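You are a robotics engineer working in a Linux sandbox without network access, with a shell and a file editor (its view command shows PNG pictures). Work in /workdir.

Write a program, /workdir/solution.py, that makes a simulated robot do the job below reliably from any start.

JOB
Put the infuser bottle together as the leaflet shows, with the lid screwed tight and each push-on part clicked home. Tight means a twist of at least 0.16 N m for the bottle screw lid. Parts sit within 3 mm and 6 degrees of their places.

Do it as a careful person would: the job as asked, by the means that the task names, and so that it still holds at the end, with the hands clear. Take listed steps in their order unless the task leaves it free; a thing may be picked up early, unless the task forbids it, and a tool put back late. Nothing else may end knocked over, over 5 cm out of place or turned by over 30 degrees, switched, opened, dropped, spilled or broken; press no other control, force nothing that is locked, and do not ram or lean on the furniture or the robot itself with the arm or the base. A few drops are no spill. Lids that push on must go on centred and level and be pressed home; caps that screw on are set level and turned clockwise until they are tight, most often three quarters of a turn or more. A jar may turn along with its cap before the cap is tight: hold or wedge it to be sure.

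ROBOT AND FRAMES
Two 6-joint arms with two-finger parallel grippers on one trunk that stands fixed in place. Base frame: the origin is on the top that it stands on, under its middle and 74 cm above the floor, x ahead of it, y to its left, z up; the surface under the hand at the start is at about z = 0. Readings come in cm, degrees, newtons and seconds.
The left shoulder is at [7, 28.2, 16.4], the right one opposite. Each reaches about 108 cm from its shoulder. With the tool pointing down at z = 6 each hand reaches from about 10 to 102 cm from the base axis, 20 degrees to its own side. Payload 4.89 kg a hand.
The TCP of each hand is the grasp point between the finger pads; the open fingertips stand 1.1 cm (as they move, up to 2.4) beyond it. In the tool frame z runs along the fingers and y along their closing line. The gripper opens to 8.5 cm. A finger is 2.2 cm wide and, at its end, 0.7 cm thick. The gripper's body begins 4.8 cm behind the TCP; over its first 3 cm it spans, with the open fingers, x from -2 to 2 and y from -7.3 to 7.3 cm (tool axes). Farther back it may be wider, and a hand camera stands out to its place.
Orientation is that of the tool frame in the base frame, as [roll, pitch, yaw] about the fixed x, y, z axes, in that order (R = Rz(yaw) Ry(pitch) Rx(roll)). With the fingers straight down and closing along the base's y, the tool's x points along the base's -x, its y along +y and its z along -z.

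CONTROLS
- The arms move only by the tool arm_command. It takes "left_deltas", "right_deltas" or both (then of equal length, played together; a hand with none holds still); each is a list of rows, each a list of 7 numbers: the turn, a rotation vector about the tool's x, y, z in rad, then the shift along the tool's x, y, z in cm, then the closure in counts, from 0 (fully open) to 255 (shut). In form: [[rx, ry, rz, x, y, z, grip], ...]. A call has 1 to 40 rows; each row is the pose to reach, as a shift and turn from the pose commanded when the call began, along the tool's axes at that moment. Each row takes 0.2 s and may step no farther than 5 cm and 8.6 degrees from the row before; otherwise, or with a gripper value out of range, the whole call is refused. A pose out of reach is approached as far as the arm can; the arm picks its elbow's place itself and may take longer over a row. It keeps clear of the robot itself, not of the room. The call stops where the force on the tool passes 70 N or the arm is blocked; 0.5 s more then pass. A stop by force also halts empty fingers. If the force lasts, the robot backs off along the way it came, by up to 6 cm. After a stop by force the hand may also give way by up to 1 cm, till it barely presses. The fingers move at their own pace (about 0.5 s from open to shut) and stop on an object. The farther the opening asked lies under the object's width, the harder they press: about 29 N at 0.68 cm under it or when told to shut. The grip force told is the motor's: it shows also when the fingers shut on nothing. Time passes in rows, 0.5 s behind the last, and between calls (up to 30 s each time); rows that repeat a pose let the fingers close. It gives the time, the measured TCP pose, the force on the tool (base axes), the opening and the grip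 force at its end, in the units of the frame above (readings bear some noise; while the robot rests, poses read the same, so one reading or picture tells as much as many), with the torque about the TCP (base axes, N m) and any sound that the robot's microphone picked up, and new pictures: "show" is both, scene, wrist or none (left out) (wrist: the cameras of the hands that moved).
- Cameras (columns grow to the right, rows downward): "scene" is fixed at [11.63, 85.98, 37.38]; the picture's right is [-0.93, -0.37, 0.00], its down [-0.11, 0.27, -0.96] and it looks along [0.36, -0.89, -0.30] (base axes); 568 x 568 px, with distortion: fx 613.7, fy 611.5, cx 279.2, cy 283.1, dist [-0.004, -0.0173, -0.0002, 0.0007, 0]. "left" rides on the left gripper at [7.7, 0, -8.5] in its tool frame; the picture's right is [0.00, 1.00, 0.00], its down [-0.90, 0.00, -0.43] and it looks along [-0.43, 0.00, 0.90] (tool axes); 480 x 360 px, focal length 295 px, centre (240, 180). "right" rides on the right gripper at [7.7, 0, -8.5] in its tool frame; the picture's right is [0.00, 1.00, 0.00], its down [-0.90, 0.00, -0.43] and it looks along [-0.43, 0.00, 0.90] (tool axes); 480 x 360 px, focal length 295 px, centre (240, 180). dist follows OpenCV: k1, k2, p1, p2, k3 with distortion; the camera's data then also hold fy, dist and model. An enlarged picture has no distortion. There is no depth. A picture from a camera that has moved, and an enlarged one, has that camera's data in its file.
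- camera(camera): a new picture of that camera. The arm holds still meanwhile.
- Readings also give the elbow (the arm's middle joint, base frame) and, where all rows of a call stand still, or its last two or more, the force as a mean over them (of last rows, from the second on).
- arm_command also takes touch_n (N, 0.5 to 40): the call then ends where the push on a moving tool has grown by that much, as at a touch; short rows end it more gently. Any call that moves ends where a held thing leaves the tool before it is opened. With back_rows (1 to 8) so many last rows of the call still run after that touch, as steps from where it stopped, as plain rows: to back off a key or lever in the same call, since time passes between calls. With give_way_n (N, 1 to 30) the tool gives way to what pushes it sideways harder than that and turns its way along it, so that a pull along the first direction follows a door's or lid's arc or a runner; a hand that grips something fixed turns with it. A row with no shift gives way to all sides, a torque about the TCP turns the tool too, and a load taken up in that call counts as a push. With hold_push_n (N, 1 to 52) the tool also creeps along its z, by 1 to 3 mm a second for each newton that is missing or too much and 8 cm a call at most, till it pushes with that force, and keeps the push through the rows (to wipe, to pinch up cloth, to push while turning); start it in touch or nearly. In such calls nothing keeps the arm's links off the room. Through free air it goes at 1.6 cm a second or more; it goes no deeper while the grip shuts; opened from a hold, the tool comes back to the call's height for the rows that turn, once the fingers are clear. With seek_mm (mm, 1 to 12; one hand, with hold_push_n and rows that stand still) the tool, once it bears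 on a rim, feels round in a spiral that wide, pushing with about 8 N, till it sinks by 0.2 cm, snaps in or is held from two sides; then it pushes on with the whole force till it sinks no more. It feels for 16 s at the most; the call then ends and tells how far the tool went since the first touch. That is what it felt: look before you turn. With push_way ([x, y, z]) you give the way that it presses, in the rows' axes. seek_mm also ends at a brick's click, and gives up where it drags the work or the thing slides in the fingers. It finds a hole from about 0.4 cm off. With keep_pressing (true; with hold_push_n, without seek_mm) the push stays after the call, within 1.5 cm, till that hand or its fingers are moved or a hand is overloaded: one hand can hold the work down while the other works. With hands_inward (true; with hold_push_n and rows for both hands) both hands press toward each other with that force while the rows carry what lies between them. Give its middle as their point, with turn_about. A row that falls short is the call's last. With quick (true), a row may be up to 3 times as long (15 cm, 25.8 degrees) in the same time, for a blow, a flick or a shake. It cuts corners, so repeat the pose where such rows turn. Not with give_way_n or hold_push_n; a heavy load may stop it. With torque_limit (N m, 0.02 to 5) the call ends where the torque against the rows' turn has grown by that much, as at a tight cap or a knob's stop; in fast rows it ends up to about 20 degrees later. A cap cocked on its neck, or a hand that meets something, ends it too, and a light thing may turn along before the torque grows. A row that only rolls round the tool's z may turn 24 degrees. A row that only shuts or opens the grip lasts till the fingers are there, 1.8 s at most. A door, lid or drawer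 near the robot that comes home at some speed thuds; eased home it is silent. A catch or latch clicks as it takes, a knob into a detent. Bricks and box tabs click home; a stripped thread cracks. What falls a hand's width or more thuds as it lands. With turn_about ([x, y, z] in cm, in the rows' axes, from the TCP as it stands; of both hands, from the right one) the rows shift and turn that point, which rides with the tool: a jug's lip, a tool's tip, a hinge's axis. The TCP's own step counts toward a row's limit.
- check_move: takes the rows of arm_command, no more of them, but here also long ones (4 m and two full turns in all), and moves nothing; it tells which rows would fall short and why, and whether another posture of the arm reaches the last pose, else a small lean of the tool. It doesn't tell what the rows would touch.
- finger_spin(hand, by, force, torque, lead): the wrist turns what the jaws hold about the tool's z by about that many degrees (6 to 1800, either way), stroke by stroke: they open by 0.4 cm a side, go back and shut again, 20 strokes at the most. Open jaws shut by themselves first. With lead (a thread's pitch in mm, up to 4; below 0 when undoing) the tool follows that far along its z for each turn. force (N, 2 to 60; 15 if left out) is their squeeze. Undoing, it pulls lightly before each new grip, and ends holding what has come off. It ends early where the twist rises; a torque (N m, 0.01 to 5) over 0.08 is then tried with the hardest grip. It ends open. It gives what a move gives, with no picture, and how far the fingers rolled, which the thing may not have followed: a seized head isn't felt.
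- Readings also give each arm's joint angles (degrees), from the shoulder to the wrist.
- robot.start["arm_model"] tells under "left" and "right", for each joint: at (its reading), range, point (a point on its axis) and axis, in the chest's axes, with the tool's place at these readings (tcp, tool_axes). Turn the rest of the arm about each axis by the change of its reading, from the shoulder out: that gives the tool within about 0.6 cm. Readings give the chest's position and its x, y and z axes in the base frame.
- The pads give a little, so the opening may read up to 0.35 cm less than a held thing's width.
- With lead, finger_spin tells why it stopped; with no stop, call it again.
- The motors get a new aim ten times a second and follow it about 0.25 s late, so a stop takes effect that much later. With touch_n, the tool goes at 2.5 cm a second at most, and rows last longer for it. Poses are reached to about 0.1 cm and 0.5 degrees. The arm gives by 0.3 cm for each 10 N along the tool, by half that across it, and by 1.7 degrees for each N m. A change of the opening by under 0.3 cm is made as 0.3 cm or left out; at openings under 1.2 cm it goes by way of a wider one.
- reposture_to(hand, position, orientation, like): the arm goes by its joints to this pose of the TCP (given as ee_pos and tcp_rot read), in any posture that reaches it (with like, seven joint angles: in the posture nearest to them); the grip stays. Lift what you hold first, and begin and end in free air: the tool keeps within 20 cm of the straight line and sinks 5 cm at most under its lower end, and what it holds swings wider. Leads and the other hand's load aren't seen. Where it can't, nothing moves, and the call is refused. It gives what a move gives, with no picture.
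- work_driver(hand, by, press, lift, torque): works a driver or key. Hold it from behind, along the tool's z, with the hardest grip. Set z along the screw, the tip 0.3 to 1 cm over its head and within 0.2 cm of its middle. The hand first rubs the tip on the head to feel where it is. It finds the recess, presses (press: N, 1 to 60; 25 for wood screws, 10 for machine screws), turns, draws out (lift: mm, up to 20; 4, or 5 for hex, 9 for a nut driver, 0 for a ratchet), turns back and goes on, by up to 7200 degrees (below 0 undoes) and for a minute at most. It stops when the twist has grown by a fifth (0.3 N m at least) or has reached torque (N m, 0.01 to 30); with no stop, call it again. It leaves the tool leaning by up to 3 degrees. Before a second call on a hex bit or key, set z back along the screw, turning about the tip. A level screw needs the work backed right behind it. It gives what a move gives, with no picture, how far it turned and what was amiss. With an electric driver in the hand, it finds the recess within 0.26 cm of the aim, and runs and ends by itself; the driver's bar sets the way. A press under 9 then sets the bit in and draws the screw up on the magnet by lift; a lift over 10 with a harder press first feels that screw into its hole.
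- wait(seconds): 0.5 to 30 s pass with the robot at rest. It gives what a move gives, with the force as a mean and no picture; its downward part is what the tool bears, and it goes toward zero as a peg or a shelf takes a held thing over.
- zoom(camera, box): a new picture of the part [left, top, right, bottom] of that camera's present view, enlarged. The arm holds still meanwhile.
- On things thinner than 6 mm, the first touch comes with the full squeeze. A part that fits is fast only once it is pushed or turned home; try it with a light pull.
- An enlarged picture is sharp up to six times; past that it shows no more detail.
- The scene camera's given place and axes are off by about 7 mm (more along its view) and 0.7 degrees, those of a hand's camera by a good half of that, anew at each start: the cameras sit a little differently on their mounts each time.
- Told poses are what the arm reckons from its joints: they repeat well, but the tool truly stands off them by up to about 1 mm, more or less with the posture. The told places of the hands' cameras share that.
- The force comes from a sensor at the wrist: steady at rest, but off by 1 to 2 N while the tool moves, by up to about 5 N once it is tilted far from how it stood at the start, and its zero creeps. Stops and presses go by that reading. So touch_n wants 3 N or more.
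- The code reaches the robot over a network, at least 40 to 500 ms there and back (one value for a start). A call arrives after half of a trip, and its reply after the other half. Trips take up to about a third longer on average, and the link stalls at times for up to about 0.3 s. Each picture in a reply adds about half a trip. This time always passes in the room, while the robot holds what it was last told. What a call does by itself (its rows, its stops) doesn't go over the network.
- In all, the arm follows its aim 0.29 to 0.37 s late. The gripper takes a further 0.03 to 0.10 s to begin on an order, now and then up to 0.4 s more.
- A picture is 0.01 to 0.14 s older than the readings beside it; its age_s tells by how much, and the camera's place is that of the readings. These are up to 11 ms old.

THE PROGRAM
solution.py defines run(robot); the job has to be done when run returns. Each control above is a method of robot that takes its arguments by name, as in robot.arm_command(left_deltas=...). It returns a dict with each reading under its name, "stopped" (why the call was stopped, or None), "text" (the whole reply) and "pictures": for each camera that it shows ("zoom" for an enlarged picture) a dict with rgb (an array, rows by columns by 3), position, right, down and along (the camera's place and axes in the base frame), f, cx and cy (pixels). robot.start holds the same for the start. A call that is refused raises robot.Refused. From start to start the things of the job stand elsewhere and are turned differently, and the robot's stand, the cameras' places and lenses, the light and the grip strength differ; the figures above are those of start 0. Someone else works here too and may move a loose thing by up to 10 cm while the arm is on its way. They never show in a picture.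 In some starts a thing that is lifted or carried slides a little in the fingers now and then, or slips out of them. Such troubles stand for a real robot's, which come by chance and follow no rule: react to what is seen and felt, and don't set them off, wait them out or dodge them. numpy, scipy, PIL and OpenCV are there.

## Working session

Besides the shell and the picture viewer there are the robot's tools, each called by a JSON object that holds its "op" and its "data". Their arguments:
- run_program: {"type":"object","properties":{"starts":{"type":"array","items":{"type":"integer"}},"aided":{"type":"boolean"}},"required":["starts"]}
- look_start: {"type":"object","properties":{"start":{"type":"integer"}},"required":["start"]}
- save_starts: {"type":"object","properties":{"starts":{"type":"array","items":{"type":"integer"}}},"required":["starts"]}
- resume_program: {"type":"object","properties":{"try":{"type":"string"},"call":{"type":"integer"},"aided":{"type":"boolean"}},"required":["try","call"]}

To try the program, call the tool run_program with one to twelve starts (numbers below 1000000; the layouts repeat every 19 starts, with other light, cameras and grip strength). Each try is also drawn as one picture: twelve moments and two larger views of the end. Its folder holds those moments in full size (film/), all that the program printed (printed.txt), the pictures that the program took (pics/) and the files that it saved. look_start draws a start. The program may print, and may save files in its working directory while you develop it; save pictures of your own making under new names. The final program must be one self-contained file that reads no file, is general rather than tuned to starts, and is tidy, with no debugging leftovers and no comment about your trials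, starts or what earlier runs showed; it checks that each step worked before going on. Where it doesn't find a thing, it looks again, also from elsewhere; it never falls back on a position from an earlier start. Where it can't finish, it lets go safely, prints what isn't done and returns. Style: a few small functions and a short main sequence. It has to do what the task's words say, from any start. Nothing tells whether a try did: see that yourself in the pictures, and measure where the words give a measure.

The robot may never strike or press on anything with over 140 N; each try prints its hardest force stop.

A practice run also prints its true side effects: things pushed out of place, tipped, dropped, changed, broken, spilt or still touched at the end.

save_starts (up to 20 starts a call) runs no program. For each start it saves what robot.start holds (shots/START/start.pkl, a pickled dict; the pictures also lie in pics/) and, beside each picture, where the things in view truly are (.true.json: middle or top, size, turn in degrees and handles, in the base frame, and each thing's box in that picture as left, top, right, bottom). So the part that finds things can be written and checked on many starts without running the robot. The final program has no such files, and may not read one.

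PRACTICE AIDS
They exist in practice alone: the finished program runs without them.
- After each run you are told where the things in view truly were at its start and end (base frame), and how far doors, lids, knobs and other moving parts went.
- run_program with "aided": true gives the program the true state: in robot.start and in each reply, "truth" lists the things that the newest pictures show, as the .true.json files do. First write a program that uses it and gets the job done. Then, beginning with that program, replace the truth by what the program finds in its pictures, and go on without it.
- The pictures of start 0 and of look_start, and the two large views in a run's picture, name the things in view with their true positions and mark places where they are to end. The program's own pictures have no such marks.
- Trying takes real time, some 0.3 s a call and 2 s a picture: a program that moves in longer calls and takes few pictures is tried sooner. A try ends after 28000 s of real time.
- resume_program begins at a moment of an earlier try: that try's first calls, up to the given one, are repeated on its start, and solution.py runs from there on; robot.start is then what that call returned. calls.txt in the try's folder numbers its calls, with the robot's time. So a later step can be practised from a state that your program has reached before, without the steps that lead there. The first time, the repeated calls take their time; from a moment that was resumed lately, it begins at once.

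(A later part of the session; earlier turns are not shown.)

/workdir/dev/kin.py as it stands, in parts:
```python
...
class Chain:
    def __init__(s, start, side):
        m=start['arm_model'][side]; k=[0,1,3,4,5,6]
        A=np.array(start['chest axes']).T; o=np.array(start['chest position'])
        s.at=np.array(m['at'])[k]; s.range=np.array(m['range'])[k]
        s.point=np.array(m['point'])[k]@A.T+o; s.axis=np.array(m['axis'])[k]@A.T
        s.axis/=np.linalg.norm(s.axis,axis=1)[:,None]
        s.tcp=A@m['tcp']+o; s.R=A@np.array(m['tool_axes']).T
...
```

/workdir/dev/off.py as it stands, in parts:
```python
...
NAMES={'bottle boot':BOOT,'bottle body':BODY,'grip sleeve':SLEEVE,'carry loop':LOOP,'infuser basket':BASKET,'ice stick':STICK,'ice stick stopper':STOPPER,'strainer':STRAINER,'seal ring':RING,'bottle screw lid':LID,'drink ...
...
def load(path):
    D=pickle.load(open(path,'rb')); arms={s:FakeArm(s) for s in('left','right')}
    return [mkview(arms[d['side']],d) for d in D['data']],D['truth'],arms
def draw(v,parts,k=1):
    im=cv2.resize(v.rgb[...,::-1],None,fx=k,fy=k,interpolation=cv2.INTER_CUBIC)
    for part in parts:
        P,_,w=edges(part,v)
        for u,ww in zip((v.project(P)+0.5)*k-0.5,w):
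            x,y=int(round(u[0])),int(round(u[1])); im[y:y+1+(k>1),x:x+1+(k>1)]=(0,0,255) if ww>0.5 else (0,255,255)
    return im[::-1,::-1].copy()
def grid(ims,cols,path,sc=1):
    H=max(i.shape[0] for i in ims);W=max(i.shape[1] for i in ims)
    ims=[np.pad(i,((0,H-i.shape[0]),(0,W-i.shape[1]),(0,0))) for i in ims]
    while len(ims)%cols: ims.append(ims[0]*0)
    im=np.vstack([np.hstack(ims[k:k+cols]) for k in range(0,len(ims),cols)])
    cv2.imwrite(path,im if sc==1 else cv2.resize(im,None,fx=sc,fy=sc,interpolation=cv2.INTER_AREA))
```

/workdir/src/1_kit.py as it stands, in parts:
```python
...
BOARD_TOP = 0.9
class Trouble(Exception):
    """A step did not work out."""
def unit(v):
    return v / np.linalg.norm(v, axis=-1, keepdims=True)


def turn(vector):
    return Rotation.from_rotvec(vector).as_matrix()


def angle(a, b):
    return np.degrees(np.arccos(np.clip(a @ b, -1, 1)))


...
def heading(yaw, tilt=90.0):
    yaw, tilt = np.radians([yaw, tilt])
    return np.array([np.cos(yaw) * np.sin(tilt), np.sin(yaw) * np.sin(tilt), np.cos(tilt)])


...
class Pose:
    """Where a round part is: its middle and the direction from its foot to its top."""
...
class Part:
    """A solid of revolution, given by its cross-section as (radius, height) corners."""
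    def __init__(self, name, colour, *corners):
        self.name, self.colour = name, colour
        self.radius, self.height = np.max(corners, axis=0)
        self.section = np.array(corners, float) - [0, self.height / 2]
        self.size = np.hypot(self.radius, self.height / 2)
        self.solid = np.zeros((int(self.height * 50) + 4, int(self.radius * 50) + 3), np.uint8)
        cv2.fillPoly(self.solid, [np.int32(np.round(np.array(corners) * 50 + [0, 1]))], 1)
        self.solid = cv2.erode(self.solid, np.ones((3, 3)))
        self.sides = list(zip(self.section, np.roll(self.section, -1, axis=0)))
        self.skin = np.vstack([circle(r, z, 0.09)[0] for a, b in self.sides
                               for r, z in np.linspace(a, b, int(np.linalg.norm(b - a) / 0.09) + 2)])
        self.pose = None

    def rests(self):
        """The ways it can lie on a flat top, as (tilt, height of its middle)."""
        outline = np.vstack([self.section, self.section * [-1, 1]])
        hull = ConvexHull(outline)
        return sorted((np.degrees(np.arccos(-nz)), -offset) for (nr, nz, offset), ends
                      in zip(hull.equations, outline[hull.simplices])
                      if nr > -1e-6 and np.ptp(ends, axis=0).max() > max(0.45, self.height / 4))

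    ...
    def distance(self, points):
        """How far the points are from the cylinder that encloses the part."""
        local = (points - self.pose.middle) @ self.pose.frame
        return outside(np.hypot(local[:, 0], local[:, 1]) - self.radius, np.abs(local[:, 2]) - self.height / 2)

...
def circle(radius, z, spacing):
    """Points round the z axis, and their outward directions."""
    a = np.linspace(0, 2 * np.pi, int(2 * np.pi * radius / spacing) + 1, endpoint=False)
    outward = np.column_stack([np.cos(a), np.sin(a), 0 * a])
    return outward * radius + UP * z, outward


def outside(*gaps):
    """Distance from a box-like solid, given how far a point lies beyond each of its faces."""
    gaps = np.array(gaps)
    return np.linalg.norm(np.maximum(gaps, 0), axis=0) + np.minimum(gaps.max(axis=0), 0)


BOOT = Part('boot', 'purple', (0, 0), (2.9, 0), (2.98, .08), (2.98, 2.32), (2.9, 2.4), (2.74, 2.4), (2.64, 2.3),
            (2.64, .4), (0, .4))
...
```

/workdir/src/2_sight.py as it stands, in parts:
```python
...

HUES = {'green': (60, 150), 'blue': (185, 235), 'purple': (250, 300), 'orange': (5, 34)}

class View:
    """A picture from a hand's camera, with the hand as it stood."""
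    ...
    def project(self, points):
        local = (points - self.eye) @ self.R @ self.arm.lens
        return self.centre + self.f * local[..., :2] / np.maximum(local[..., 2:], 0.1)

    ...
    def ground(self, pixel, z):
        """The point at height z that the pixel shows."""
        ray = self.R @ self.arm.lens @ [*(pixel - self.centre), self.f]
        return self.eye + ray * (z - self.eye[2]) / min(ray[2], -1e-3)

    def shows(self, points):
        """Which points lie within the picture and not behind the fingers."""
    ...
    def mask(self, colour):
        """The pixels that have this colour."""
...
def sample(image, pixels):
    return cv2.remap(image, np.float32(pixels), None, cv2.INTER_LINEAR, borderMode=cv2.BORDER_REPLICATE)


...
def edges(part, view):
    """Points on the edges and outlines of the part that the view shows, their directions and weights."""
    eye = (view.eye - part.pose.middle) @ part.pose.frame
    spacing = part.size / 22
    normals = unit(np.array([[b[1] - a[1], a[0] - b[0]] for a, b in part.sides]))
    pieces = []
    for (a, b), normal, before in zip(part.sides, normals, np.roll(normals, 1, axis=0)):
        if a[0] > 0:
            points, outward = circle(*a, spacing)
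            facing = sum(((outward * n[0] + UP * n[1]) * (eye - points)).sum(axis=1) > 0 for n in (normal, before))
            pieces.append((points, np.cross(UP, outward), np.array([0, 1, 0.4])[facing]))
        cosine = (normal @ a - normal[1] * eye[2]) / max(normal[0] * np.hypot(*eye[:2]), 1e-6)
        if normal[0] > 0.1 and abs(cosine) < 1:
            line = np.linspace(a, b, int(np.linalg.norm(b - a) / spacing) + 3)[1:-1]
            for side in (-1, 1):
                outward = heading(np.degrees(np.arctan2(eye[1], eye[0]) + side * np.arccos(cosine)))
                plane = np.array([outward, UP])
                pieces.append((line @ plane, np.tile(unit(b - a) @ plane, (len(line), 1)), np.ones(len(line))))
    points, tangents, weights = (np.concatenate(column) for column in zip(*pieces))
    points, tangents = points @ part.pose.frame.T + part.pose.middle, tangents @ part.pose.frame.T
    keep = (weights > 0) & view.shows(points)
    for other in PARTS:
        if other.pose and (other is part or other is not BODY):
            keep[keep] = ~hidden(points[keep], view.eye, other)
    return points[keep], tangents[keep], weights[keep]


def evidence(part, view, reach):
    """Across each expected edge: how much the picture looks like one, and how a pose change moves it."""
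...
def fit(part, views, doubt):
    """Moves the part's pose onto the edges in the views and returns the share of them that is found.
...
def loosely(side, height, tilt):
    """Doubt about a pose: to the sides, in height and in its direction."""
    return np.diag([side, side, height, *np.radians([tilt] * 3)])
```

View /workdir/tmp/a.png

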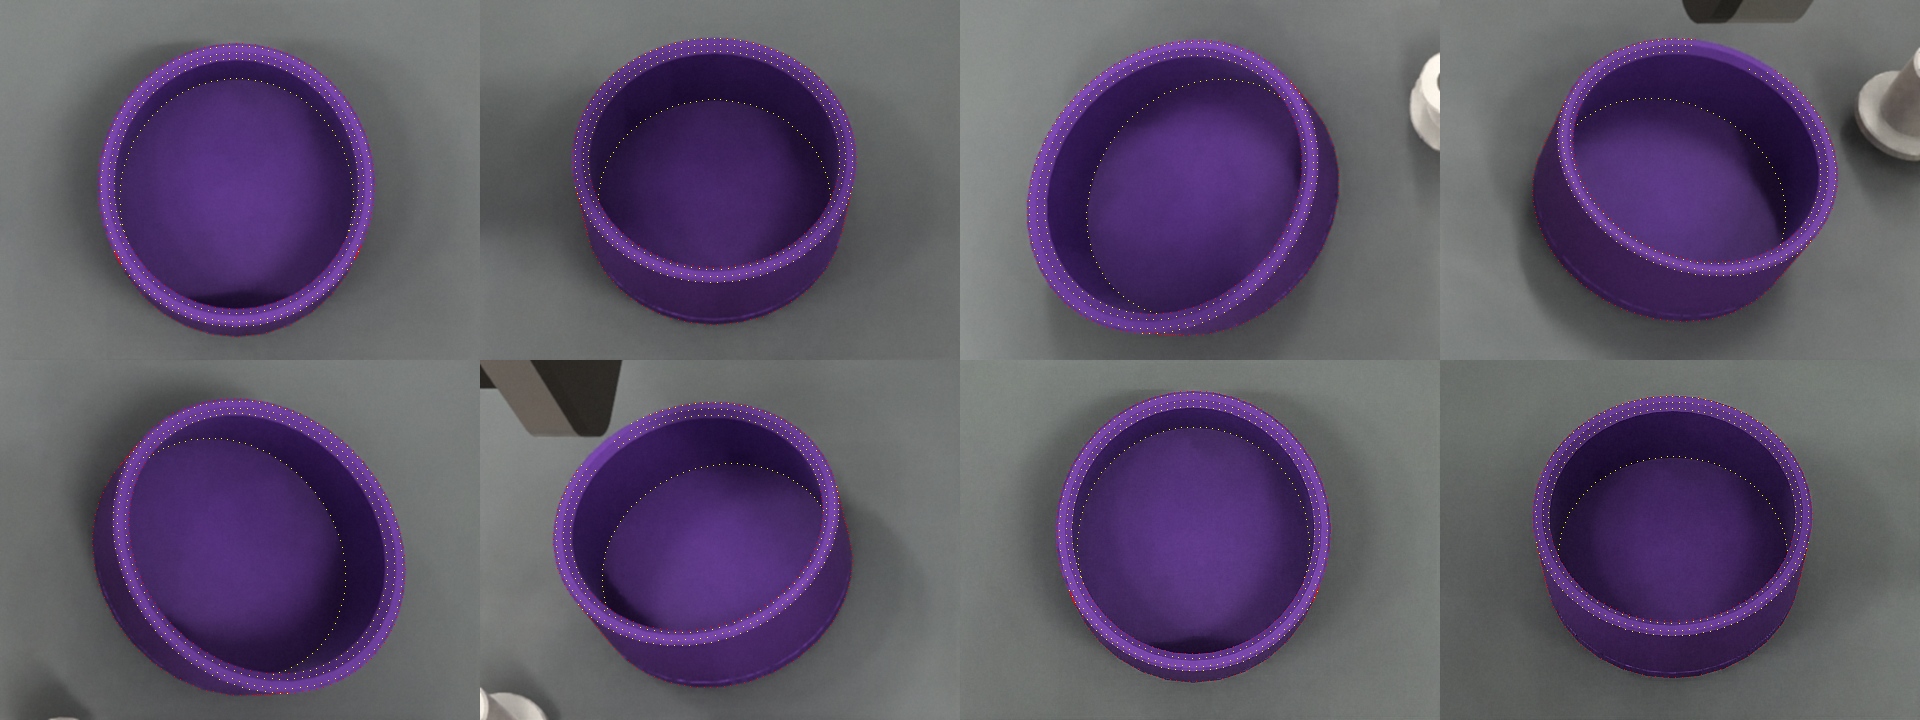

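```bash
cd /workdir && cat >> src/2_sight.py <<'EOF'


def fit_mount(arm, views):
    """Finds how the camera sits on the hand from views of the boot, which stands on the board."""
    guess, sightings = BOOT.pose, []
    for view in views:
        BOOT.pose = guess
        if fit(BOOT, [view], loosely(0.5, 0.5, 0)) > 0.3:
            sightings.append((view, (BOOT.pose.middle - view.eye) @ view.R @ arm.lens))

    def misses(x):
        middle, result = np.array([*x[6:], BOARD_TOP + BOOT.height / 2]), [x[:3] / 0.4, x[3:6] / 0.01]
        for view, seen in sightings:
            miss = ((middle - view.p) @ view.R - arm.eye - x[:3]) @ arm.lens @ turn(x[3:6]) - seen
            result.append((miss - 0.75 * unit(seen) * (miss @ unit(seen))) / 0.025)
        return np.concatenate(result)

    best = least_squares(misses, [0] * 6 + [*guess.middle[:2]], loss='soft_l1', x_scale='jac')
    BOOT.pose = Pose([*best.x[6:], BOARD_TOP + BOOT.height / 2])
    if len(sightings) < 4 or np.abs(best.fun).max() > 8:
        raise Trouble(f'the views of the {arm.side} camera do not agree')
    arm.eye, arm.lens = arm.eye + best.x[:3], arm.lens @ turn(best.x[3:6])
    return best
EOF
cat > tmp/t1.py <<'EOF'
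exec(open('/workdir/dev/off.py').read())
for s in (1,2,6,8,12,13,9,18):
    V,T,arms=load(f'runs/025_start{s}/data.pkl')
    for side,arm in arms.items():
        BOOT.pose=Pose(T['bottle boot']['centre'])
        b=fit_mount(arm,[v for v in V if v.tag=='calib' and v.arm is arm])
        print(s,side,b.x[:3],np.degrees(b.x[3:6]),'boot err',BOOT.pose.middle-T['bottle boot']['centre'],'rms',np.sqrt((b.fun[6:]**2).mean()).round(2)*0.025,'range',b.fun[6:].reshape(-1,3)[:,2]*0.1)
EOF
python tmp/t1.py
```

```text
1 left [-0.19  0.03 -0.18] [-0.24  0.42 -0.32] boot err [ 0.04 -0.02  0.  ] rms 0.0125 range [-0.08 -0.03 -0.02  0.04  0.01 -0.03]
1 right [ 0.23  0.08 -0.06] [0.36 0.16 0.05] boot err [-0.04 -0.01  0.  ] rms 0.010000000000000002 range [-0.05 -0.    0.03 -0.02  0.03  0.04]
2 left [ 0.13 -0.21 -0.04] [-0.03  0.26 -0.19] boot err [-0.02 -0.01  0.  ] rms 0.009750000000000002 range [-0.08 -0.02 -0.01  0.   -0.01 -0.01]
2 right [ 0.05 -0.48 -0.49] [0.11 0.13 0.4 ] boot err [-0.04 -0.1   0.  ] rms 0.009500000000000001 range [-0.07 -0.01  0.01 -0.07  0.02  0.02]
6 left [ 0.02 -0.45 -0.32] [0.25 0.07 0.33] boot err [ 0.   -0.01  0.  ] rms 0.01025 range [-0.1  -0.02  0.   -0.02 -0.01  0.  ]
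6 right [ 0.3   0.06 -0.28] [ 0.14 -0.12 -0.04] boot err [-0.    0.07  0.  ] rms 0.008749999999999999 range [-0.07 -0.02 -0.02 -0.    0.01 -0.02]
8 left [0.47 0.01 0.02] [ 0.18 -0.15 -0.24] boot err [-0.02  0.03  0.  ] rms 0.0072499999999999995 range [-0.07 -0.01 -0.01 -0.02 -0.05  0.04]
8 right [-0.64  0.    0.78] [-0.02 -0.47 -0.13] boot err [ 0.05 -0.02  0.  ] rms 0.05275 range [ 0.13 -0.34 -0.18 -0.08 -0.25 -0.4 ]
12 left [0.14 0.1  0.44] [ 0.22 -0.    0.03] boot err [0.02 0.01 0.  ] rms 0.01175 range [-0.16 -0.01 -0.   -0.02  0.   -0.01]
12 right [ 0.18 -0.14 -0.21] [0.11 0.05 0.16] boot err [-0.01 -0.01  0.  ] rms 0.009500000000000001 range [-0.08 -0.03  0.01  0.01  0.   -0.02]
13 left [-0.16 -0.17  0.22] [ 0.29  0.45 -0.53] boot err [-0.01  0.01  0.  ] rms 0.010750000000000001 range [-0.11 -0.03 -0.02 -0.05 -0.01  0.01]
13 right [ 0.11  0.12 -0.51] [ 0.05  0.18 -0.02] boot err [-0.01  0.01  0.  ] rms 0.013750000000000002 range [-0.08 -0.04 -0.02  0.02 -0.03 -0.04]
9 left [-0.09 -0.07  0.2 ] [-0.19  0.    0.17] boot err [-0.04 -0.01  0.  ] rms 0.010750000000000001 range [-0.1  -0.04 -0.01 -0.05  0.03 -0.05]
9 right [ 0.15 -0.13 -0.1 ] [-0.13  0.03  0.17] boot err [0.01 0.01 0.  ] rms 0.00925 range [-0.09 -0.04  0.01  0.01 -0.02 -0.01]
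18 left [ 0.1  -0.08  0.15] [-0.11  0.14  0.01] boot err [-0.1   0.11  0.  ] rms 0.027000000000000003 range [-0.08 -0.07  0.    0.03 -0.07 -0.03]
18 right [-0.02 -0.65  0.16] [ 0.24  0.11 -0.02] boot err [-0.05 -0.07  0.  ] rms 0.011500000000000002 range [-0.09 -0.03 -0.   -0.06  0.05  0.01]
```

```bash
cd /workdir && cat > dev/profile.py <<'EOF'
exec(open('/workdir/dev/off.py').read())
ALL={p:[] for p in PARTS}
for s in (1,2,6,8,12,13,9,18):
    V,T,arms=load(f'runs/025_start{s}/data.pkl')
    for side,arm in arms.items():
        BOOT.pose=Pose(T['bottle boot']['centre'])
        for k in range(2): b=fit_mount(arm,[v for v in V if v.tag=='calib' and v.arm is arm])
        if s in(8,18): print(s,side,b.x[:3],np.sqrt((b.fun[6:]**2).mean()).round(2))
        ALL[BOOT].append(([v for v in V if v.tag=='calib' and v.arm is arm],BOOT.pose.middle[:2],0.9,s))
    BOOT.pose=None
    for n,p in NAMES.items():
        vs=[v for v in V if v.tag==n]
        if vs and T[n]['tilt']==0:
            c=np.array(T[n]['centre'][:2])+([0,1.5] if p is LOOP else 0)
            ALL[p].append((vs,c,T[n]['foot_top_z'][0],s))
pickle.dump({p.name:v for p,v in ALL.items()},open('tmp/all.pkl','wb'))
ims=[]
for p in PARTS:
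    if p in(BODY,BOOT): continue
    for vs,c,z,s in ALL[p]:
        p.pose=Pose([*c,z+p.height/2]); sc=fit(p,vs,loosely(.3,.2,0)); print(p.name,s,p.pose.middle-[*c,z+p.height/2],round(sc,2),end=' | ')
    print()
    ims+=[draw(vs[1],[p],2)[120:600,240:720]]; p.pose=None
grid(ims,4,'tmp/a.png')
EOF
python dev/profile.py
```

```text
8 left [ 0.  0. -0.] 0.3
8 right [-0.08 -0.01  0.25] 0.44
18 left [ 0.01 -0.01  0.01] 1.06
18 right [-0.   -0.01 -0.  ] 0.46
sleeve 1 [ 0.07 -0.05 -0.07] 0.4 | sleeve 2 [-0.03 -0.02 -0.07] 0.38 | sleeve 6 [ 0.01 -0.02 -0.03] 0.35 | sleeve 8 [ 0.   0.  -0.1] 0.38 | sleeve 12 [ 0.03  0.03 -0.16] 0.41 | sleeve 13 [ 0.01  0.01 -0.07] 0.31 | sleeve 9 [ 0.04 -0.05 -0.13] 0.41 | sleeve 18 [-0.07  0.06 -0.09] 0.38 | 
carry loop 1 [ 0.03 -0.02 -0.09] 0.55 | carry loop 2 [-0.02  0.03 -0.1 ] 0.53 | carry loop 6 [-0.02 -0.   -0.15] 0.4 | carry loop 8 [-0.05  0.06 -0.11] 0.44 | carry loop 12 [ 0.   -0.01 -0.12] 0.43 | carry loop 13 [-0.01 -0.01 -0.13] 0.42 | carry loop 9 [-0.03  0.01 -0.06] 0.52 | carry loop 18 [-0.14  0.05 -0.14] 0.44 | 
basket 6 [-0.04  0.    0.08] 0.44 | basket 8 [-0.1 -0.   0.1] 0.45 | basket 12 [-0.02  0.03  0.05] 0.45 | basket 13 [-0.05 -0.03  0.04] 0.41 | basket 9 [0. 0. 0.] 0.0 | 
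ice stick 1 [ 0.06 -0.04 -0.01] 0.59 | ice stick 2 [-0.05  0.01  0.07] 0.61 | ice stick 6 [-0.02 -0.01  0.04] 0.57 | ice stick 8 [-0.05  0.02  0.03] 0.57 | ice stick 12 [0.02 0.03 0.06] 0.47 | ice stick 13 [-0.01  0.02  0.02] 0.55 | ice stick 9 [ 0.   -0.03  0.04] 0.51 | ice stick 18 [-0.09  0.07 -0.01] 0.57 | 
stopper 1 [-0.02 -0.01  0.01] 0.44 | stopper 2 [-0.1  -0.08 -0.01] 0.6 | stopper 8 [-0.   -0.03  0.01] 0.66 | stopper 12 [-0.05  0.03 -0.05] 0.64 | stopper 13 [-0.01  0.01 -0.02] 0.61 | stopper 9 [ 0.   -0.01  0.  ] 0.61 | stopper 18 [-0.06  0.02 -0.08] 0.63 | 
strainer 1 [ 0.    0.   -0.03] 0.53 | strainer 2 [-0.07 -0.08 -0.01] 0.53 | strainer 6 [ 0.04  0.06 -0.02] 0.54 | strainer 8 [ 0.06 -0.02 -0.01] 0.57 | strainer 12 [-0.01  0.01 -0.  ] 0.58 | strainer 13 [ 0.01  0.04 -0.09] 0.57 | strainer 9 [ 0.02 -0.02 -0.02] 0.48 | strainer 18 [-0.04 -0.04  0.01] 0.58 | 
seal ring 1 [ 0.   -0.02  0.05] 0.49 | seal ring 2 [-0.01 -0.14  0.13] 0.48 | seal ring 6 [0.02 0.05 0.05] 0.45 | seal ring 8 [ 0.07 -0.02  0.06] 0.55 | seal ring 12 [-0.   -0.04  0.05] 0.52 | seal ring 13 [-0.01 -0.01 -0.03] 0.41 | seal ring 9 [ 0.02 -0.02  0.03] 0.53 | seal ring 18 [-0.02 -0.06  0.04] 0.49 | 
lid 1 [ 0.01 -0.02 -0.04] 0.39 | lid 2 [ 0.    0.   -0.06] 0.37 | lid 6 [ 0.03  0.06 -0.06] 0.31 | lid 8 [ 0.04 -0.03  0.  ] 0.34 | lid 12 [-0.03  0.01  0.03] 0.28 | lid 13 [ 0.02  0.05 -0.07] 0.32 | lid 9 [-0.01 -0.03 -0.05] 0.3 | lid 18 [-0.05 -0.04 -0.05] 0.33 | 
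spout 2 [-0.01 -0.13  0.05] 0.57 | spout 6 [-0.02 -0.03 -0.01] 0.54 | spout 8 [ 0.05  0.02 -0.01] 0.49 | spout 12 [-0.04  0.03  0.04] 0.65 | spout 13 [ 0.02 -0.02  0.01] 0.52 | spout 9 [ 0.01 -0.02  0.05] 0.57 | spout 18 [-0.03 -0.    0.03] 0.57 | 
cap 1 [ 0.06 -0.02 -0.01] 0.71 | cap 2 [-0.06 -0.07 -0.04] 0.69 | cap 6 [ 0.04  0.1  -0.05] 0.69 | cap 8 [ 0.04 -0.01 -0.04] 0.76 | cap 12 [-0.01 -0.01 -0.  ] 0.59 | cap 13 [-0.01  0.   -0.  ] 0.68 | cap 9 [ 0.01  0.03 -0.05] 0.73 | cap 18 [-0.03 -0.05 -0.02] 0.67 | 
```

View /workdir/tmp/a.png

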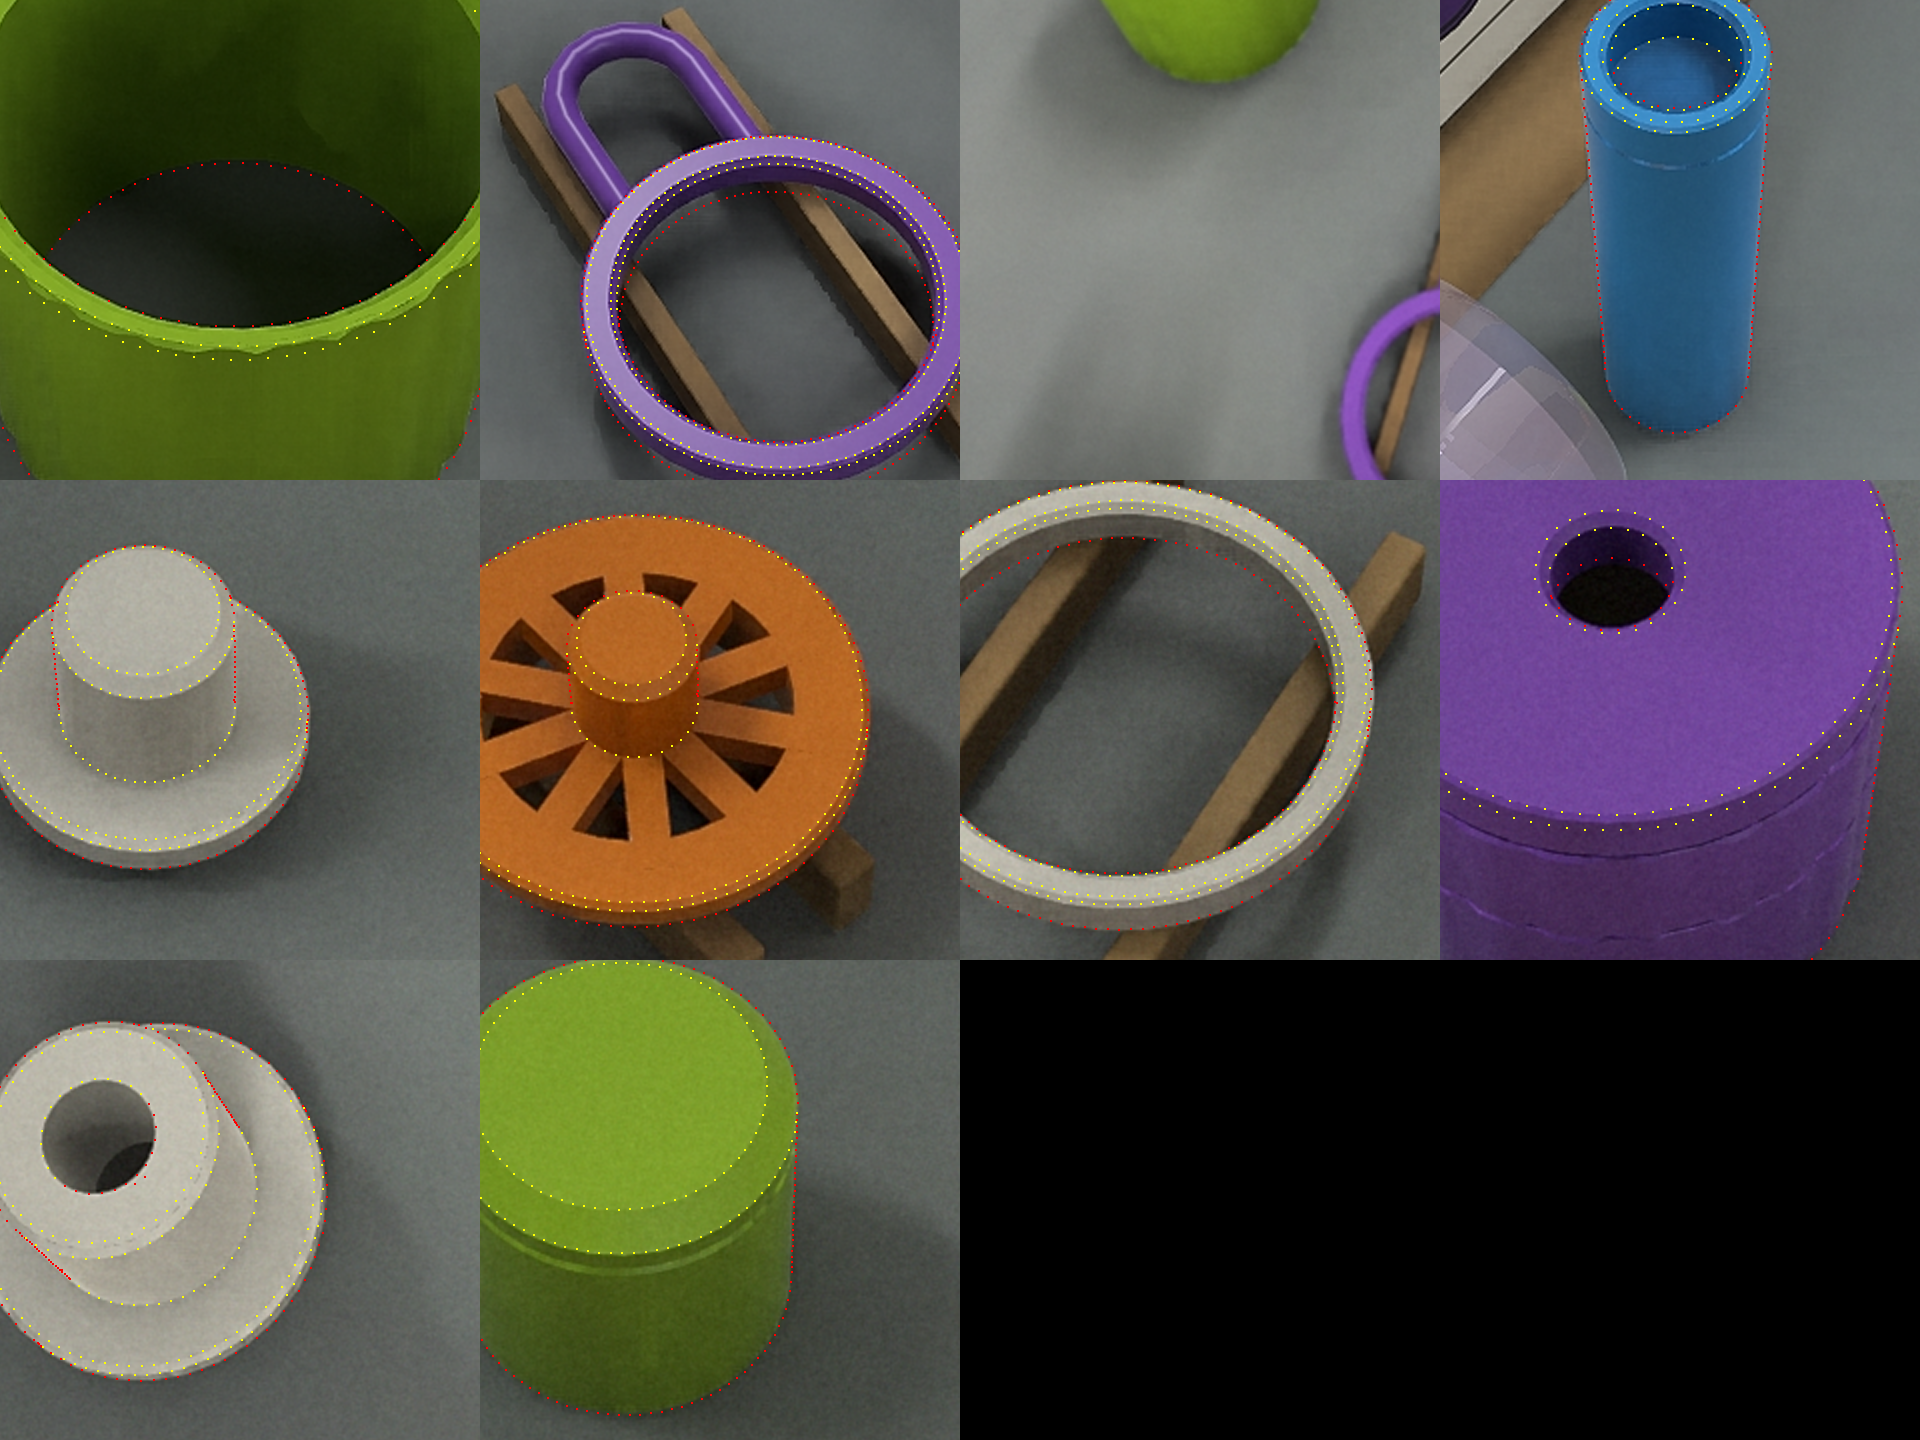

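```bash
cd /workdir && cat > dev/profile2.py <<'EOF'
exec(open('/workdir/dev/off.py').read())
A=pickle.load(open('tmp/all.pkl','rb'))
def rawview(pic):
    class Ar: pass
    a=Ar(); a.side='x'; a.eye=np.array([0,0,50.]); a.lens=np.eye(3); a.R=np.array([pic['right'],pic['down'],pic['along']]).T
    u,_,vt=np.linalg.svd(a.R); a.R=u@vt; a.p=pic['position']-a.R@a.eye; a.width=8
    v=View(a,pic); v.rgb=pic['rgb']; v.shows=lambda P,v=v:((v.project(P)>1)&(v.project(P)<[478,358])).all(1); return v
T4={t['name']:t for f in glob.glob('shots/4/pics/*.true.json') for t in json.load(open(f))['things']}
T4.setdefault('bottle boot',dict(centre=[28.5,4,2.1],foot_top_z=[.9,3.3]))
def refine(p,corners,sets,rounds=4):
    corners=np.array(corners,float); c0=corners.copy()
    for it in range(rounds):
        q=Part(p.name,p.colour,*map(tuple,corners)); PARTS[:]=[q]
        n=len(corners); H=np.zeros((2*n,2*n)); g=np.zeros(2*n); ims=[]; scs=[]; offs=[]
        for vs,c,z,free in sets:
            q.pose=Pose([*c,z+q.height/2]); sc=fit(q,vs,loosely(.25,.4 if free else .02,0)); scs.append(sc)
            if not free: offs.append(q.pose.middle[2]-z-q.height/2)
            if sc<0.2: continue
            for v in vs:
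                tb=evidence(q,v,0.25)
                if not tb: continue
                P,_,w=edges(q,v); peaks,motion,w,px=tb; off=np.linspace(-.25,.25,61)
                wd=[.05,.035,.025,.02][min(it,3)]
                m=peaks*np.exp(-.5*(off/wd)**2); found=m.max(1); t=m@off/(m.sum(1)+1e-9)
                loc=P-q.pose.middle; r=np.hypot(loc[:,0],loc[:,1]); rad=loc*[1,1,0]/r[:,None]; rz=np.c_[r,loc[:,2]]
                J=np.zeros((len(P),2*n)); gr=(motion[:,:3]*rad).sum(1); gz=motion[:,2]
                best=np.full(len(P),9.); 
                for k,(a,b) in enumerate(q.sides):
                    s=np.clip((rz-a)@(b-a)/((b-a)@(b-a)),0,1); d=np.linalg.norm(rz-a-s[:,None]*(b-a),axis=1); sel=d<best-1e-6; best[sel]=d[sel]
                    J[sel]=0; k2=(k+1)%n
                    J[sel,2*k]=(gr*(1-s))[sel]; J[sel,2*k+1]=(gz*(1-s))[sel]; J[sel,2*k2]=(gr*s)[sel]; J[sel,2*k2+1]=(gz*s)[sel]
                W=found*(2 if free else 1); H+=J.T*W@J; g+=J.T*W@t
                ims.append((v,q.pose))
        # keep flat sides flat and straight sides straight
        for k in range(n):
            k2=(k+1)%n
            for d in (0,1):
                if c0[k,d]==c0[k2,d]:
                    e=np.zeros(2*n); e[2*k+d]=1; e[2*k2+d]=-1; H+=np.outer(e,e)*1e5
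            if c0[k,0]==0: H[2*k,2*k]+=1e7
            if c0[k,1]==0: H[2*k+1,2*k+1]+=1e7
        corners=corners+np.linalg.solve(H+np.eye(2*n)*8,g).reshape(-1,2)*1.3
        corners[c0==0]=0
    print(p.name,'score %.2f'%np.mean(scs),'dz %.3f'%np.mean(offs)); print('  ',', '.join('(%g, %g)'%tuple(c) for c in corners.round(2)))
    out=[]
    for v,ps in ims[-3:]: q.pose=ps; out.append(draw(v,[q]))
    return out
INIT={'carry loop':[(2.3,0),(2.76,0),(2.76,.55),(2.7,.6),(2.36,.6),(2.3,.55)],'lid':[(2.3,0),(2.76,0),(2.76,4.64),(2.7,4.7),(.72,4.7),(.6,4.58),(.6,4.05),(2.3,4.05)],
'sleeve':[(2.68,0),(2.95,0),(2.95,4.94),(2.9,5),(2.68,5)]}
ims=[]
for n,p in list(NAMES.items()):
    if p is BODY or (len(sys.argv)>1 and p.name not in sys.argv[1:]): continue
    sets=[(vs[:4] if p is BOOT else vs,c,z,False) for vs,c,z,s in A[p.name]][:8]
    t=T4[n]
    for k in('top','obl','side'):
        sets.append(([rawview(pickle.load(open(f'runs/004_start4/{k}_{n.replace(" ","_")}.pkl','rb')))],np.array(t['centre'][:2])+([0,1.5] if p is LOOP else 0),t['foot_top_z'][0],True))
    ims+=refine(p,INIT.get(p.name,p.section+[0,p.height/2]),sets,6)[1:]
grid(ims,6,'tmp/a.png',0.7)
EOF
time python dev/profile2.py
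```

```text
boot score 0.71 dz -0.011
   (0, 0), (2.9, 0), (2.98, 0.11), (2.98, 2.33), (2.98, 2.35), (2.78, 2.35), (2.62, 2.23), (2.62, 0.41), (0, 0.41)
sleeve score 0.49 dz 0.000
   (2.65, 0), (2.96, 0), (2.96, 4.93), (2.95, 4.94), (2.65, 4.94)
carry loop score 0.59 dz 0.006
   (2.29, 0), (2.8, 0), (2.8, 0.59), (2.8, 0.6), (2.39, 0.6), (2.29, 0.5)
basket score 0.44 dz 0.003
   (0, 0), (1.7, 0), (1.81, 0.17), (1.81, 8.48), (2.19, 8.48), (2.19, 8.76), (1.84, 8.76), (1.84, 9.64), (1.72, 9.73), (1.63, 9.73), (1.54, 9.58), (1.54, 0.43), (0, 0.43)
ice stick score 0.67 dz -0.000
   (0, 0), (1.01, 0), (1.1, 0.18), (1.1, 7.65), (1.1, 7.67), (0.88, 7.67), (0.8, 7.61), (0.8, 7.02), (0, 7.02)
stopper score 0.71 dz -0.002
   (0, 0), (0.6, 0), (0.73, 0.09), (0.73, 0.56), (1.1, 0.56), (1.1, 0.78), (1.1, 0.79), (0.6, 0.79), (0.6, 1.88), (0.5, 1.99), (0, 1.99)
strainer score 0.57 dz -0.002
   (1.25, 0), (1.45, 0), (1.45, 0.56), (1.84, 0.56), (1.84, 0.75), (1.85, 0.76), (0.5, 0.76), (0.5, 1.61), (0.4, 1.72), (0, 1.72), (0, 0.5), (1.25, 0.5)
seal ring score 0.60 dz 0.004
   (1.89, 0), (2.22, 0), (2.22, 0.43), (2.22, 0.46), (1.97, 0.46), (1.89, 0.4)
lid score 0.47 dz -0.004
   (2.3, 0), (2.75, 0), (2.75, 4.68), (2.75, 4.68), (0.7, 4.68), (0.58, 4.64), (0.58, 4.03), (2.3, 4.03)
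spout score 0.66 dz 0.002
   (0.34, 0), (0.55, 0), (0.55, 0.64), (1.15, 0.64), (1.15, 0.84), (1.15, 0.86), (0.72, 0.86), (0.72, 2.65), (0.71, 2.68), (0.34, 2.68)
cap score 0.67 dz 0.002
   (0.75, 0), (1.15, 0), (1.15, 2.06), (0.95, 2.27), (0, 2.27), (0, 1.8), (0.75, 1.8)
real	1m33.913s
user	2m52.201s
sys	0m1.148s
```

```bash
cd /workdir && python - <<'EOF'
s=open('src/1_kit.py').read()
i=s.index("BOOT = Part(")
s=s[:i]+'''BOOT = Part('boot', 'purple', (0, 0), (2.9, 0), (2.98, .1), (2.98, 2.36), (2.78, 2.36), (2.62, 2.22), (2.62, .4),
            (0, .4))
BODY = Part('body', 'pink', (0, 0), (2.5, 0), (2.6, .1), (2.6, 12.7), (2.15, 12.7), (2.15, 15), (1.9, 15),
            (1.9, 12.5), (2.4, 12.5), (2.4, .3), (0, .3))
SLEEVE = Part('sleeve', 'green', (2.65, 0), (2.96, 0), (2.96, 4.96), (2.65, 4.96))
LOOP = Part('carry loop', 'purple', (2.29, 0), (2.8, 0), (2.8, .6), (2.39, .6), (2.29, .5))
BASKET = Part('basket', 'green', (0, 0), (1.7, 0), (1.8, .15), (1.8, 8.48), (2.2, 8.48), (2.2, 8.76), (1.83, 8.76),
              (1.83, 9.7), (1.65, 9.7), (1.54, 9.58), (1.54, .43), (0, .43))
STICK = Part('ice stick', 'blue', (0, 0), (1, 0), (1.1, .15), (1.1, 7.68), (.88, 7.68), (.79, 7.6), (.79, 7.02),
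             (0, 7.02))
STOPPER = Part('stopper', 'white', (0, 0), (.62, 0), (.73, .1), (.73, .56), (1.1, .56), (1.1, .79), (.6, .79),
               (.6, 1.88), (.5, 1.99), (0, 1.99))
STRAINER = Part('strainer', 'orange', (1.25, 0), (1.45, 0), (1.45, .56), (1.85, .56), (1.85, .76), (.5, .76),
                (.5, 1.61), (.4, 1.71), (0, 1.71), (0, .5), (1.25, .5))
RING = Part('seal ring', 'white', (1.89, 0), (2.22, 0), (2.22, .47), (1.97, .47), (1.89, .4))
LID = Part('lid', 'purple', (2.3, 0), (2.76, 0), (2.76, 4.69), (.7, 4.69), (.58, 4.58), (.58, 4.03), (2.3, 4.03))
SPOUT = Part('spout', 'white', (.34, 0), (.55, 0), (.55, .64), (1.15, .64), (1.15, .86), (.72, .86), (.72, 2.62),
             (.66, 2.69), (.34, 2.69))
CAP = Part('cap', 'green', (.75, 0), (1.15, 0), (1.15, 2.07), (.95, 2.28), (0, 2.28), (0, 1.8), (.75, 1.8))
PARTS = [BOOT, BODY, SLEEVE, LOOP, BASKET, STICK, STOPPER, STRAINER, RING, LID, SPOUT, CAP]
'''
s=s.replace('''        self.skin = np.vstack([circle(r, z, 0.09)[0] for a, b in self.sides
                               for r, z in np.linspace(a, b, int(np.linalg.norm(b - a) / 0.09) + 2)])
''','''        self.grain = self.size / 24
        self.skin = np.vstack([circle(r, z, self.grain)[0] for a, b in self.sides
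                               for r, z in np.linspace(a, b, int(np.linalg.norm(b - a) / self.grain) + 2)])
''')
open('src/1_kit.py','w').write(s)
s=open('src/2_sight.py').read()
s=s.replace("    spacing = part.size / 22\n","").replace("circle(*a, spacing)","circle(*a, part.grain)").replace("/ spacing)","/ part.grain)")
open('src/2_sight.py','w').write(s)
EOF
cat > src/3_find.py <<'EOF'


def likeness(part, pose, view, reach):
    """How well the part's colour fills its outline and stops there, at the best place within reach of the pose."""
    cell = view.scale(pose.middle) * part.grain * 1.1
    centre, half, margin = view.project(pose.middle), 32, int(reach / part.grain / 1.1)
    dots = np.round((view.project(part.skin @ pose.frame.T + pose.middle) - centre) / cell).astype(int)
    shape = np.zeros((2 * half + 1, 2 * half + 1), np.float32)
    shape[tuple(np.clip(dots + half, 0, 2 * half).T[::-1])] = 1
    rim = cv2.dilate(shape, np.ones((2 * max(2, int(0.3 / part.grain)) + 1,) * 2)) - shape
    steps = np.arange(-half - margin, half + margin + 1) * cell
    patch = cv2.remap(view.mask(part.colour), *np.float32(np.meshgrid(steps + centre[0], steps + centre[1])),
                      cv2.INTER_LINEAR)
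    scores = cv2.matchTemplate(patch, shape / shape.sum() - rim / rim.sum(), cv2.TM_CCORR)
    _, score, _, spot = cv2.minMaxLoc(scores)
    return score, Pose(view.ground(centre + (np.array(spot) - margin) * cell, pose.middle[2]), pose.axis)


def guesses(part, views, rests, top):
    """Resting poses in which the part would explain a patch of its colour, the likeliest first."""
    found = []
    for view in views:
        _, _, stats, centres = cv2.connectedComponentsWithStats(np.uint8(view.mask(part.colour)))
        for (*_, width, height, area), centre in zip(stats[1:], centres[1:]):
            spot = view.ground(centre, part.height / 2 + BOARD_TOP)
            scale = view.scale(spot)
            extent = max(width, height) / scale
            if area / scale ** 2 < 0.5 * part.radius * part.height or not part.size < extent < 6 * part.size + 8:
                continue
            if not top.could_hold(spot):
                continue
            for tilt, rise in rests:
                middle = view.ground(centre, top.height(spot) + rise)
                yaws = range(0, 360, 15 if part.size > 4 else 30) if 1 < tilt < 179 else [0]
                tries = [likeness(part, Pose(middle, heading(yaw, tilt)), view, 0.5 + max(extent / 2 - part.radius, 0))
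                         for yaw in yaws]
                found += sorted(tries, key=lambda t: -t[0])[:4]
    distinct = []
    for score, pose in sorted(found, key=lambda t: -t[0]):
        if score > 0.3 and not any(np.linalg.norm(pose.middle - other.middle) < 1 and angle(pose.axis, other.axis) < 25
                                   for other in distinct):
            distinct.append(pose)
    return distinct


def recognise(part, views, rests, top):
    """Gives the part the pose that explains the views best, and returns how well it does."""
    best = 0.0, None
    for part.pose in guesses(part, views, rests, top)[:8]:
        showing = [view for view in views if view.shows(part.skin[::99] @ part.pose.frame.T + part.pose.middle).mean() > 0.8]
        taken = [other for other in PARTS if other is not part and other.pose and other.colour == part.colour]
        if showing and not any(other.distance(part.pose.middle[None])[0] < 0 for other in taken):
            score = fit(part, showing, loosely(0.4, 0.4, 7 if 1 < part.pose.tilt < 179 else 3))
            score *= np.mean([likeness(part, part.pose, view, 0.3)[0] for view in showing])
            best = max(best, (score, part.pose), key=lambda t: t[0])
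    part.pose = best[1]
    return best[0]


class Worktop:
    """The board, the low fittings on it, and the leaflet, tumblers and wall round it."""

    def __init__(self, views):
        x, y = np.meshgrid(np.arange(6, 62, 0.25), np.arange(-60, 60, 0.25), indexing='ij')
        points = np.column_stack([x.ravel(), y.ravel(), np.full(x.size, BOARD_TOP)])
        seen, grey, wood = np.zeros((3, *x.shape))
        for view in views:
            shown, pixels = view.shows(points).reshape(x.shape), view.project(points).reshape(*x.shape, 2)
            seen += shown
            grey += shown * sample(view.mask('grey'), pixels)
            wood += shown * sample(view.mask('wood'), pixels)
        plain = np.float32((grey - wood) / np.maximum(seen, 1))
        sums = cv2.boxFilter(plain, -1, (305, 121), borderType=cv2.BORDER_CONSTANT)
        self.centre = points[np.argmax(sums), :2]
        self.fittings = points[(wood > 0.45 * seen).ravel() & (self.beyond(points) < -1)]

    def beyond(self, points):
        """How far the points lie outside the board's outline."""
        return outside(*(np.abs(points[..., :2] - self.centre) - [15, 38]).T)

    def height(self, point):
        return BOARD_TOP if self.beyond(point) < 0 else 0.0

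    def could_hold(self, point):
        ahead, aside = point[0] - self.centre[0], abs(point[1] - self.centre[1])
        return point[0] > 0 and ahead < 36 and aside < 65 and (ahead < 17.6 or 21 < aside < 43)
EOF
python - <<'EOF'
s=open('/workdir/src/2_sight.py').read()
s=s.replace("HUES = {'green': (60, 150), 'blue': (185, 235), 'purple': (250, 300), 'orange': (5, 34)}","HUES = {'green': (60, 150), 'blue': (185, 235), 'purple': (250, 300), 'orange': (5, 34), 'wood': (15, 50)}")
open('/workdir/src/2_sight.py','w').write(s)
EOF
cat > tmp/t2.py <<'EOF'
exec(open('/workdir/dev/off.py').read())
ims=[]
for s in map(int,sys.argv[1:]):
    V,T,arms=load(f'runs/025_start{s}/data.pkl')
    S=[v for v in V if v.tag=='survey']; t=time.time()
    top=Worktop(S); print(s,'board',top.centre-T['bottle work board']['centre'][:2],len(top.fittings),round(time.time()-t,1))
    for p in PARTS: p.pose=None
    for n,p in NAMES.items():
        t=time.time(); R=p.rests()
        s1=recognise(p,S,R[:1],top); p1=p.pose; p.pose=None
        s2=recognise(p,S,R[1:],top); p2=p.pose
        p.pose=p1 if s1>s2*0.9 else p2
        e=None if not p.pose else p.pose.middle-T[n]['centre']
        print(f"   {p.name:10} up {s1:.2f} other {s2:.2f} tilt {p2.tilt if p2 else -1:.0f} | true tilt {T[n]['tilt']} got {p.pose.tilt if p.pose else -1:.0f} err {e} {time.time()-t:.1f}s")
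    for k in(3,2,6,7): ims.append(draw(S[k],[p for p in PARTS if p.pose]))
grid(ims,4,'tmp/a.png')
EOF
time python tmp/t2.py 1 6
```

```text
1 board [ 0.   -0.25] 526 0.5
   boot       up 0.31 other 0.33 tilt 179 | true tilt 0 got 0 err [ 0.35 -0.22 -0.16] 2.1s
   body       up 0.05 other 0.20 tilt 95 | true tilt 90 got 95 err [-0.23 -0.13  0.08] 1.5s
   sleeve     up 0.28 other 0.28 tilt 178 | true tilt 0 got 2 err [ 0.23 -0.23  0.02] 1.1s
   carry loop up 0.36 other 0.35 tilt 179 | true tilt 0 got 1 err [-0.64  1.16 -0.65] 0.7s
   basket     up 0.16 other 0.53 tilt 82 | true tilt 87 got 82 err [-0.21 -0.24 -0.43] 1.0s
   ice stick  up 0.45 other 0.44 tilt 179 | true tilt 0 got 0 err [-0.43 -0.34 -0.12] 1.2s
   stopper    up 0.57 other 0.48 tilt 179 | true tilt 0 got 1 err [ 0.38 -0.13  0.08] 3.0s
   strainer   up 0.13 other 0.13 tilt 145 | true tilt 0 got 1 err [ 0.42 -0.22 -0.95] 1.4s
   seal ring  up 0.24 other 0.29 tilt 180 | true tilt 0 got 180 err [ 0.36 -0.15 -0.14] 2.6s
   lid        up 0.63 other 0.44 tilt 179 | true tilt 0 got 1 err [ 0.39 -0.14 -0.06] 2.5s
   spout      up 0.09 other 0.29 tilt 106 | true tilt 103 got 106 err [-0.44 -0.18  0.23] 3.5s
   cap        up 0.34 other 0.32 tilt 179 | true tilt 0 got 3 err [ 0.33 -0.18  0.07] 2.4s
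6 board [0.25 0.25] 543 0.4
   boot       up 0.48 other 0.39 tilt 178 | true tilt 0 got 0 err [ 0.34  0.24 -0.56] 2.8s
   body       up 0.04 other 0.16 tilt 88 | true tilt 90 got 88 err [ 0.45 -0.14 -0.17] 2.0s
   sleeve     up 0.49 other 0.50 tilt 179 | true tilt 0 got 1 err [ 0.41  0.31 -0.36] 1.8s
   carry loop up 0.52 other 0.55 tilt 180 | true tilt 0 got 0 err [ 0.02  1.88 -0.4 ] 1.8s
   basket     up 0.52 other 0.37 tilt 177 | true tilt 0 got 1 err [ 0.16  0.42 -0.31] 2.3s
   ice stick  up 0.48 other 0.52 tilt 179 | true tilt 0 got 1 err [ 0.37  0.54 -0.65] 1.2s
   stopper    up 0.38 other 0.52 tilt 116 | true tilt 115 got 116 err [ 0.36  0.08 -0.37] 5.4s
   strainer   up 0.35 other 0.25 tilt 144 | true tilt 0 got 1 err [ 0.39  0.19 -0.55] 4.1s
   seal ring  up 0.50 other 0.53 tilt 180 | true tilt 0 got 0 err [ 0.27  0.21 -0.48] 3.1s
   lid        up 0.54 other 0.41 tilt 179 | true tilt 0 got 1 err [ 0.39  0.17 -0.52] 2.5s
   spout      up 0.52 other 0.34 tilt 179 | true tilt 0 got 1 err [ 0.22  0.19 -0.39] 3.6s
   cap        up 0.59 other 0.50 tilt 178 | true tilt 0 got 2 err [ 0.48  0.13 -0.43] 1.9s
real	0m58.862s
user	1m43.899s
sys	0m0.415s
```

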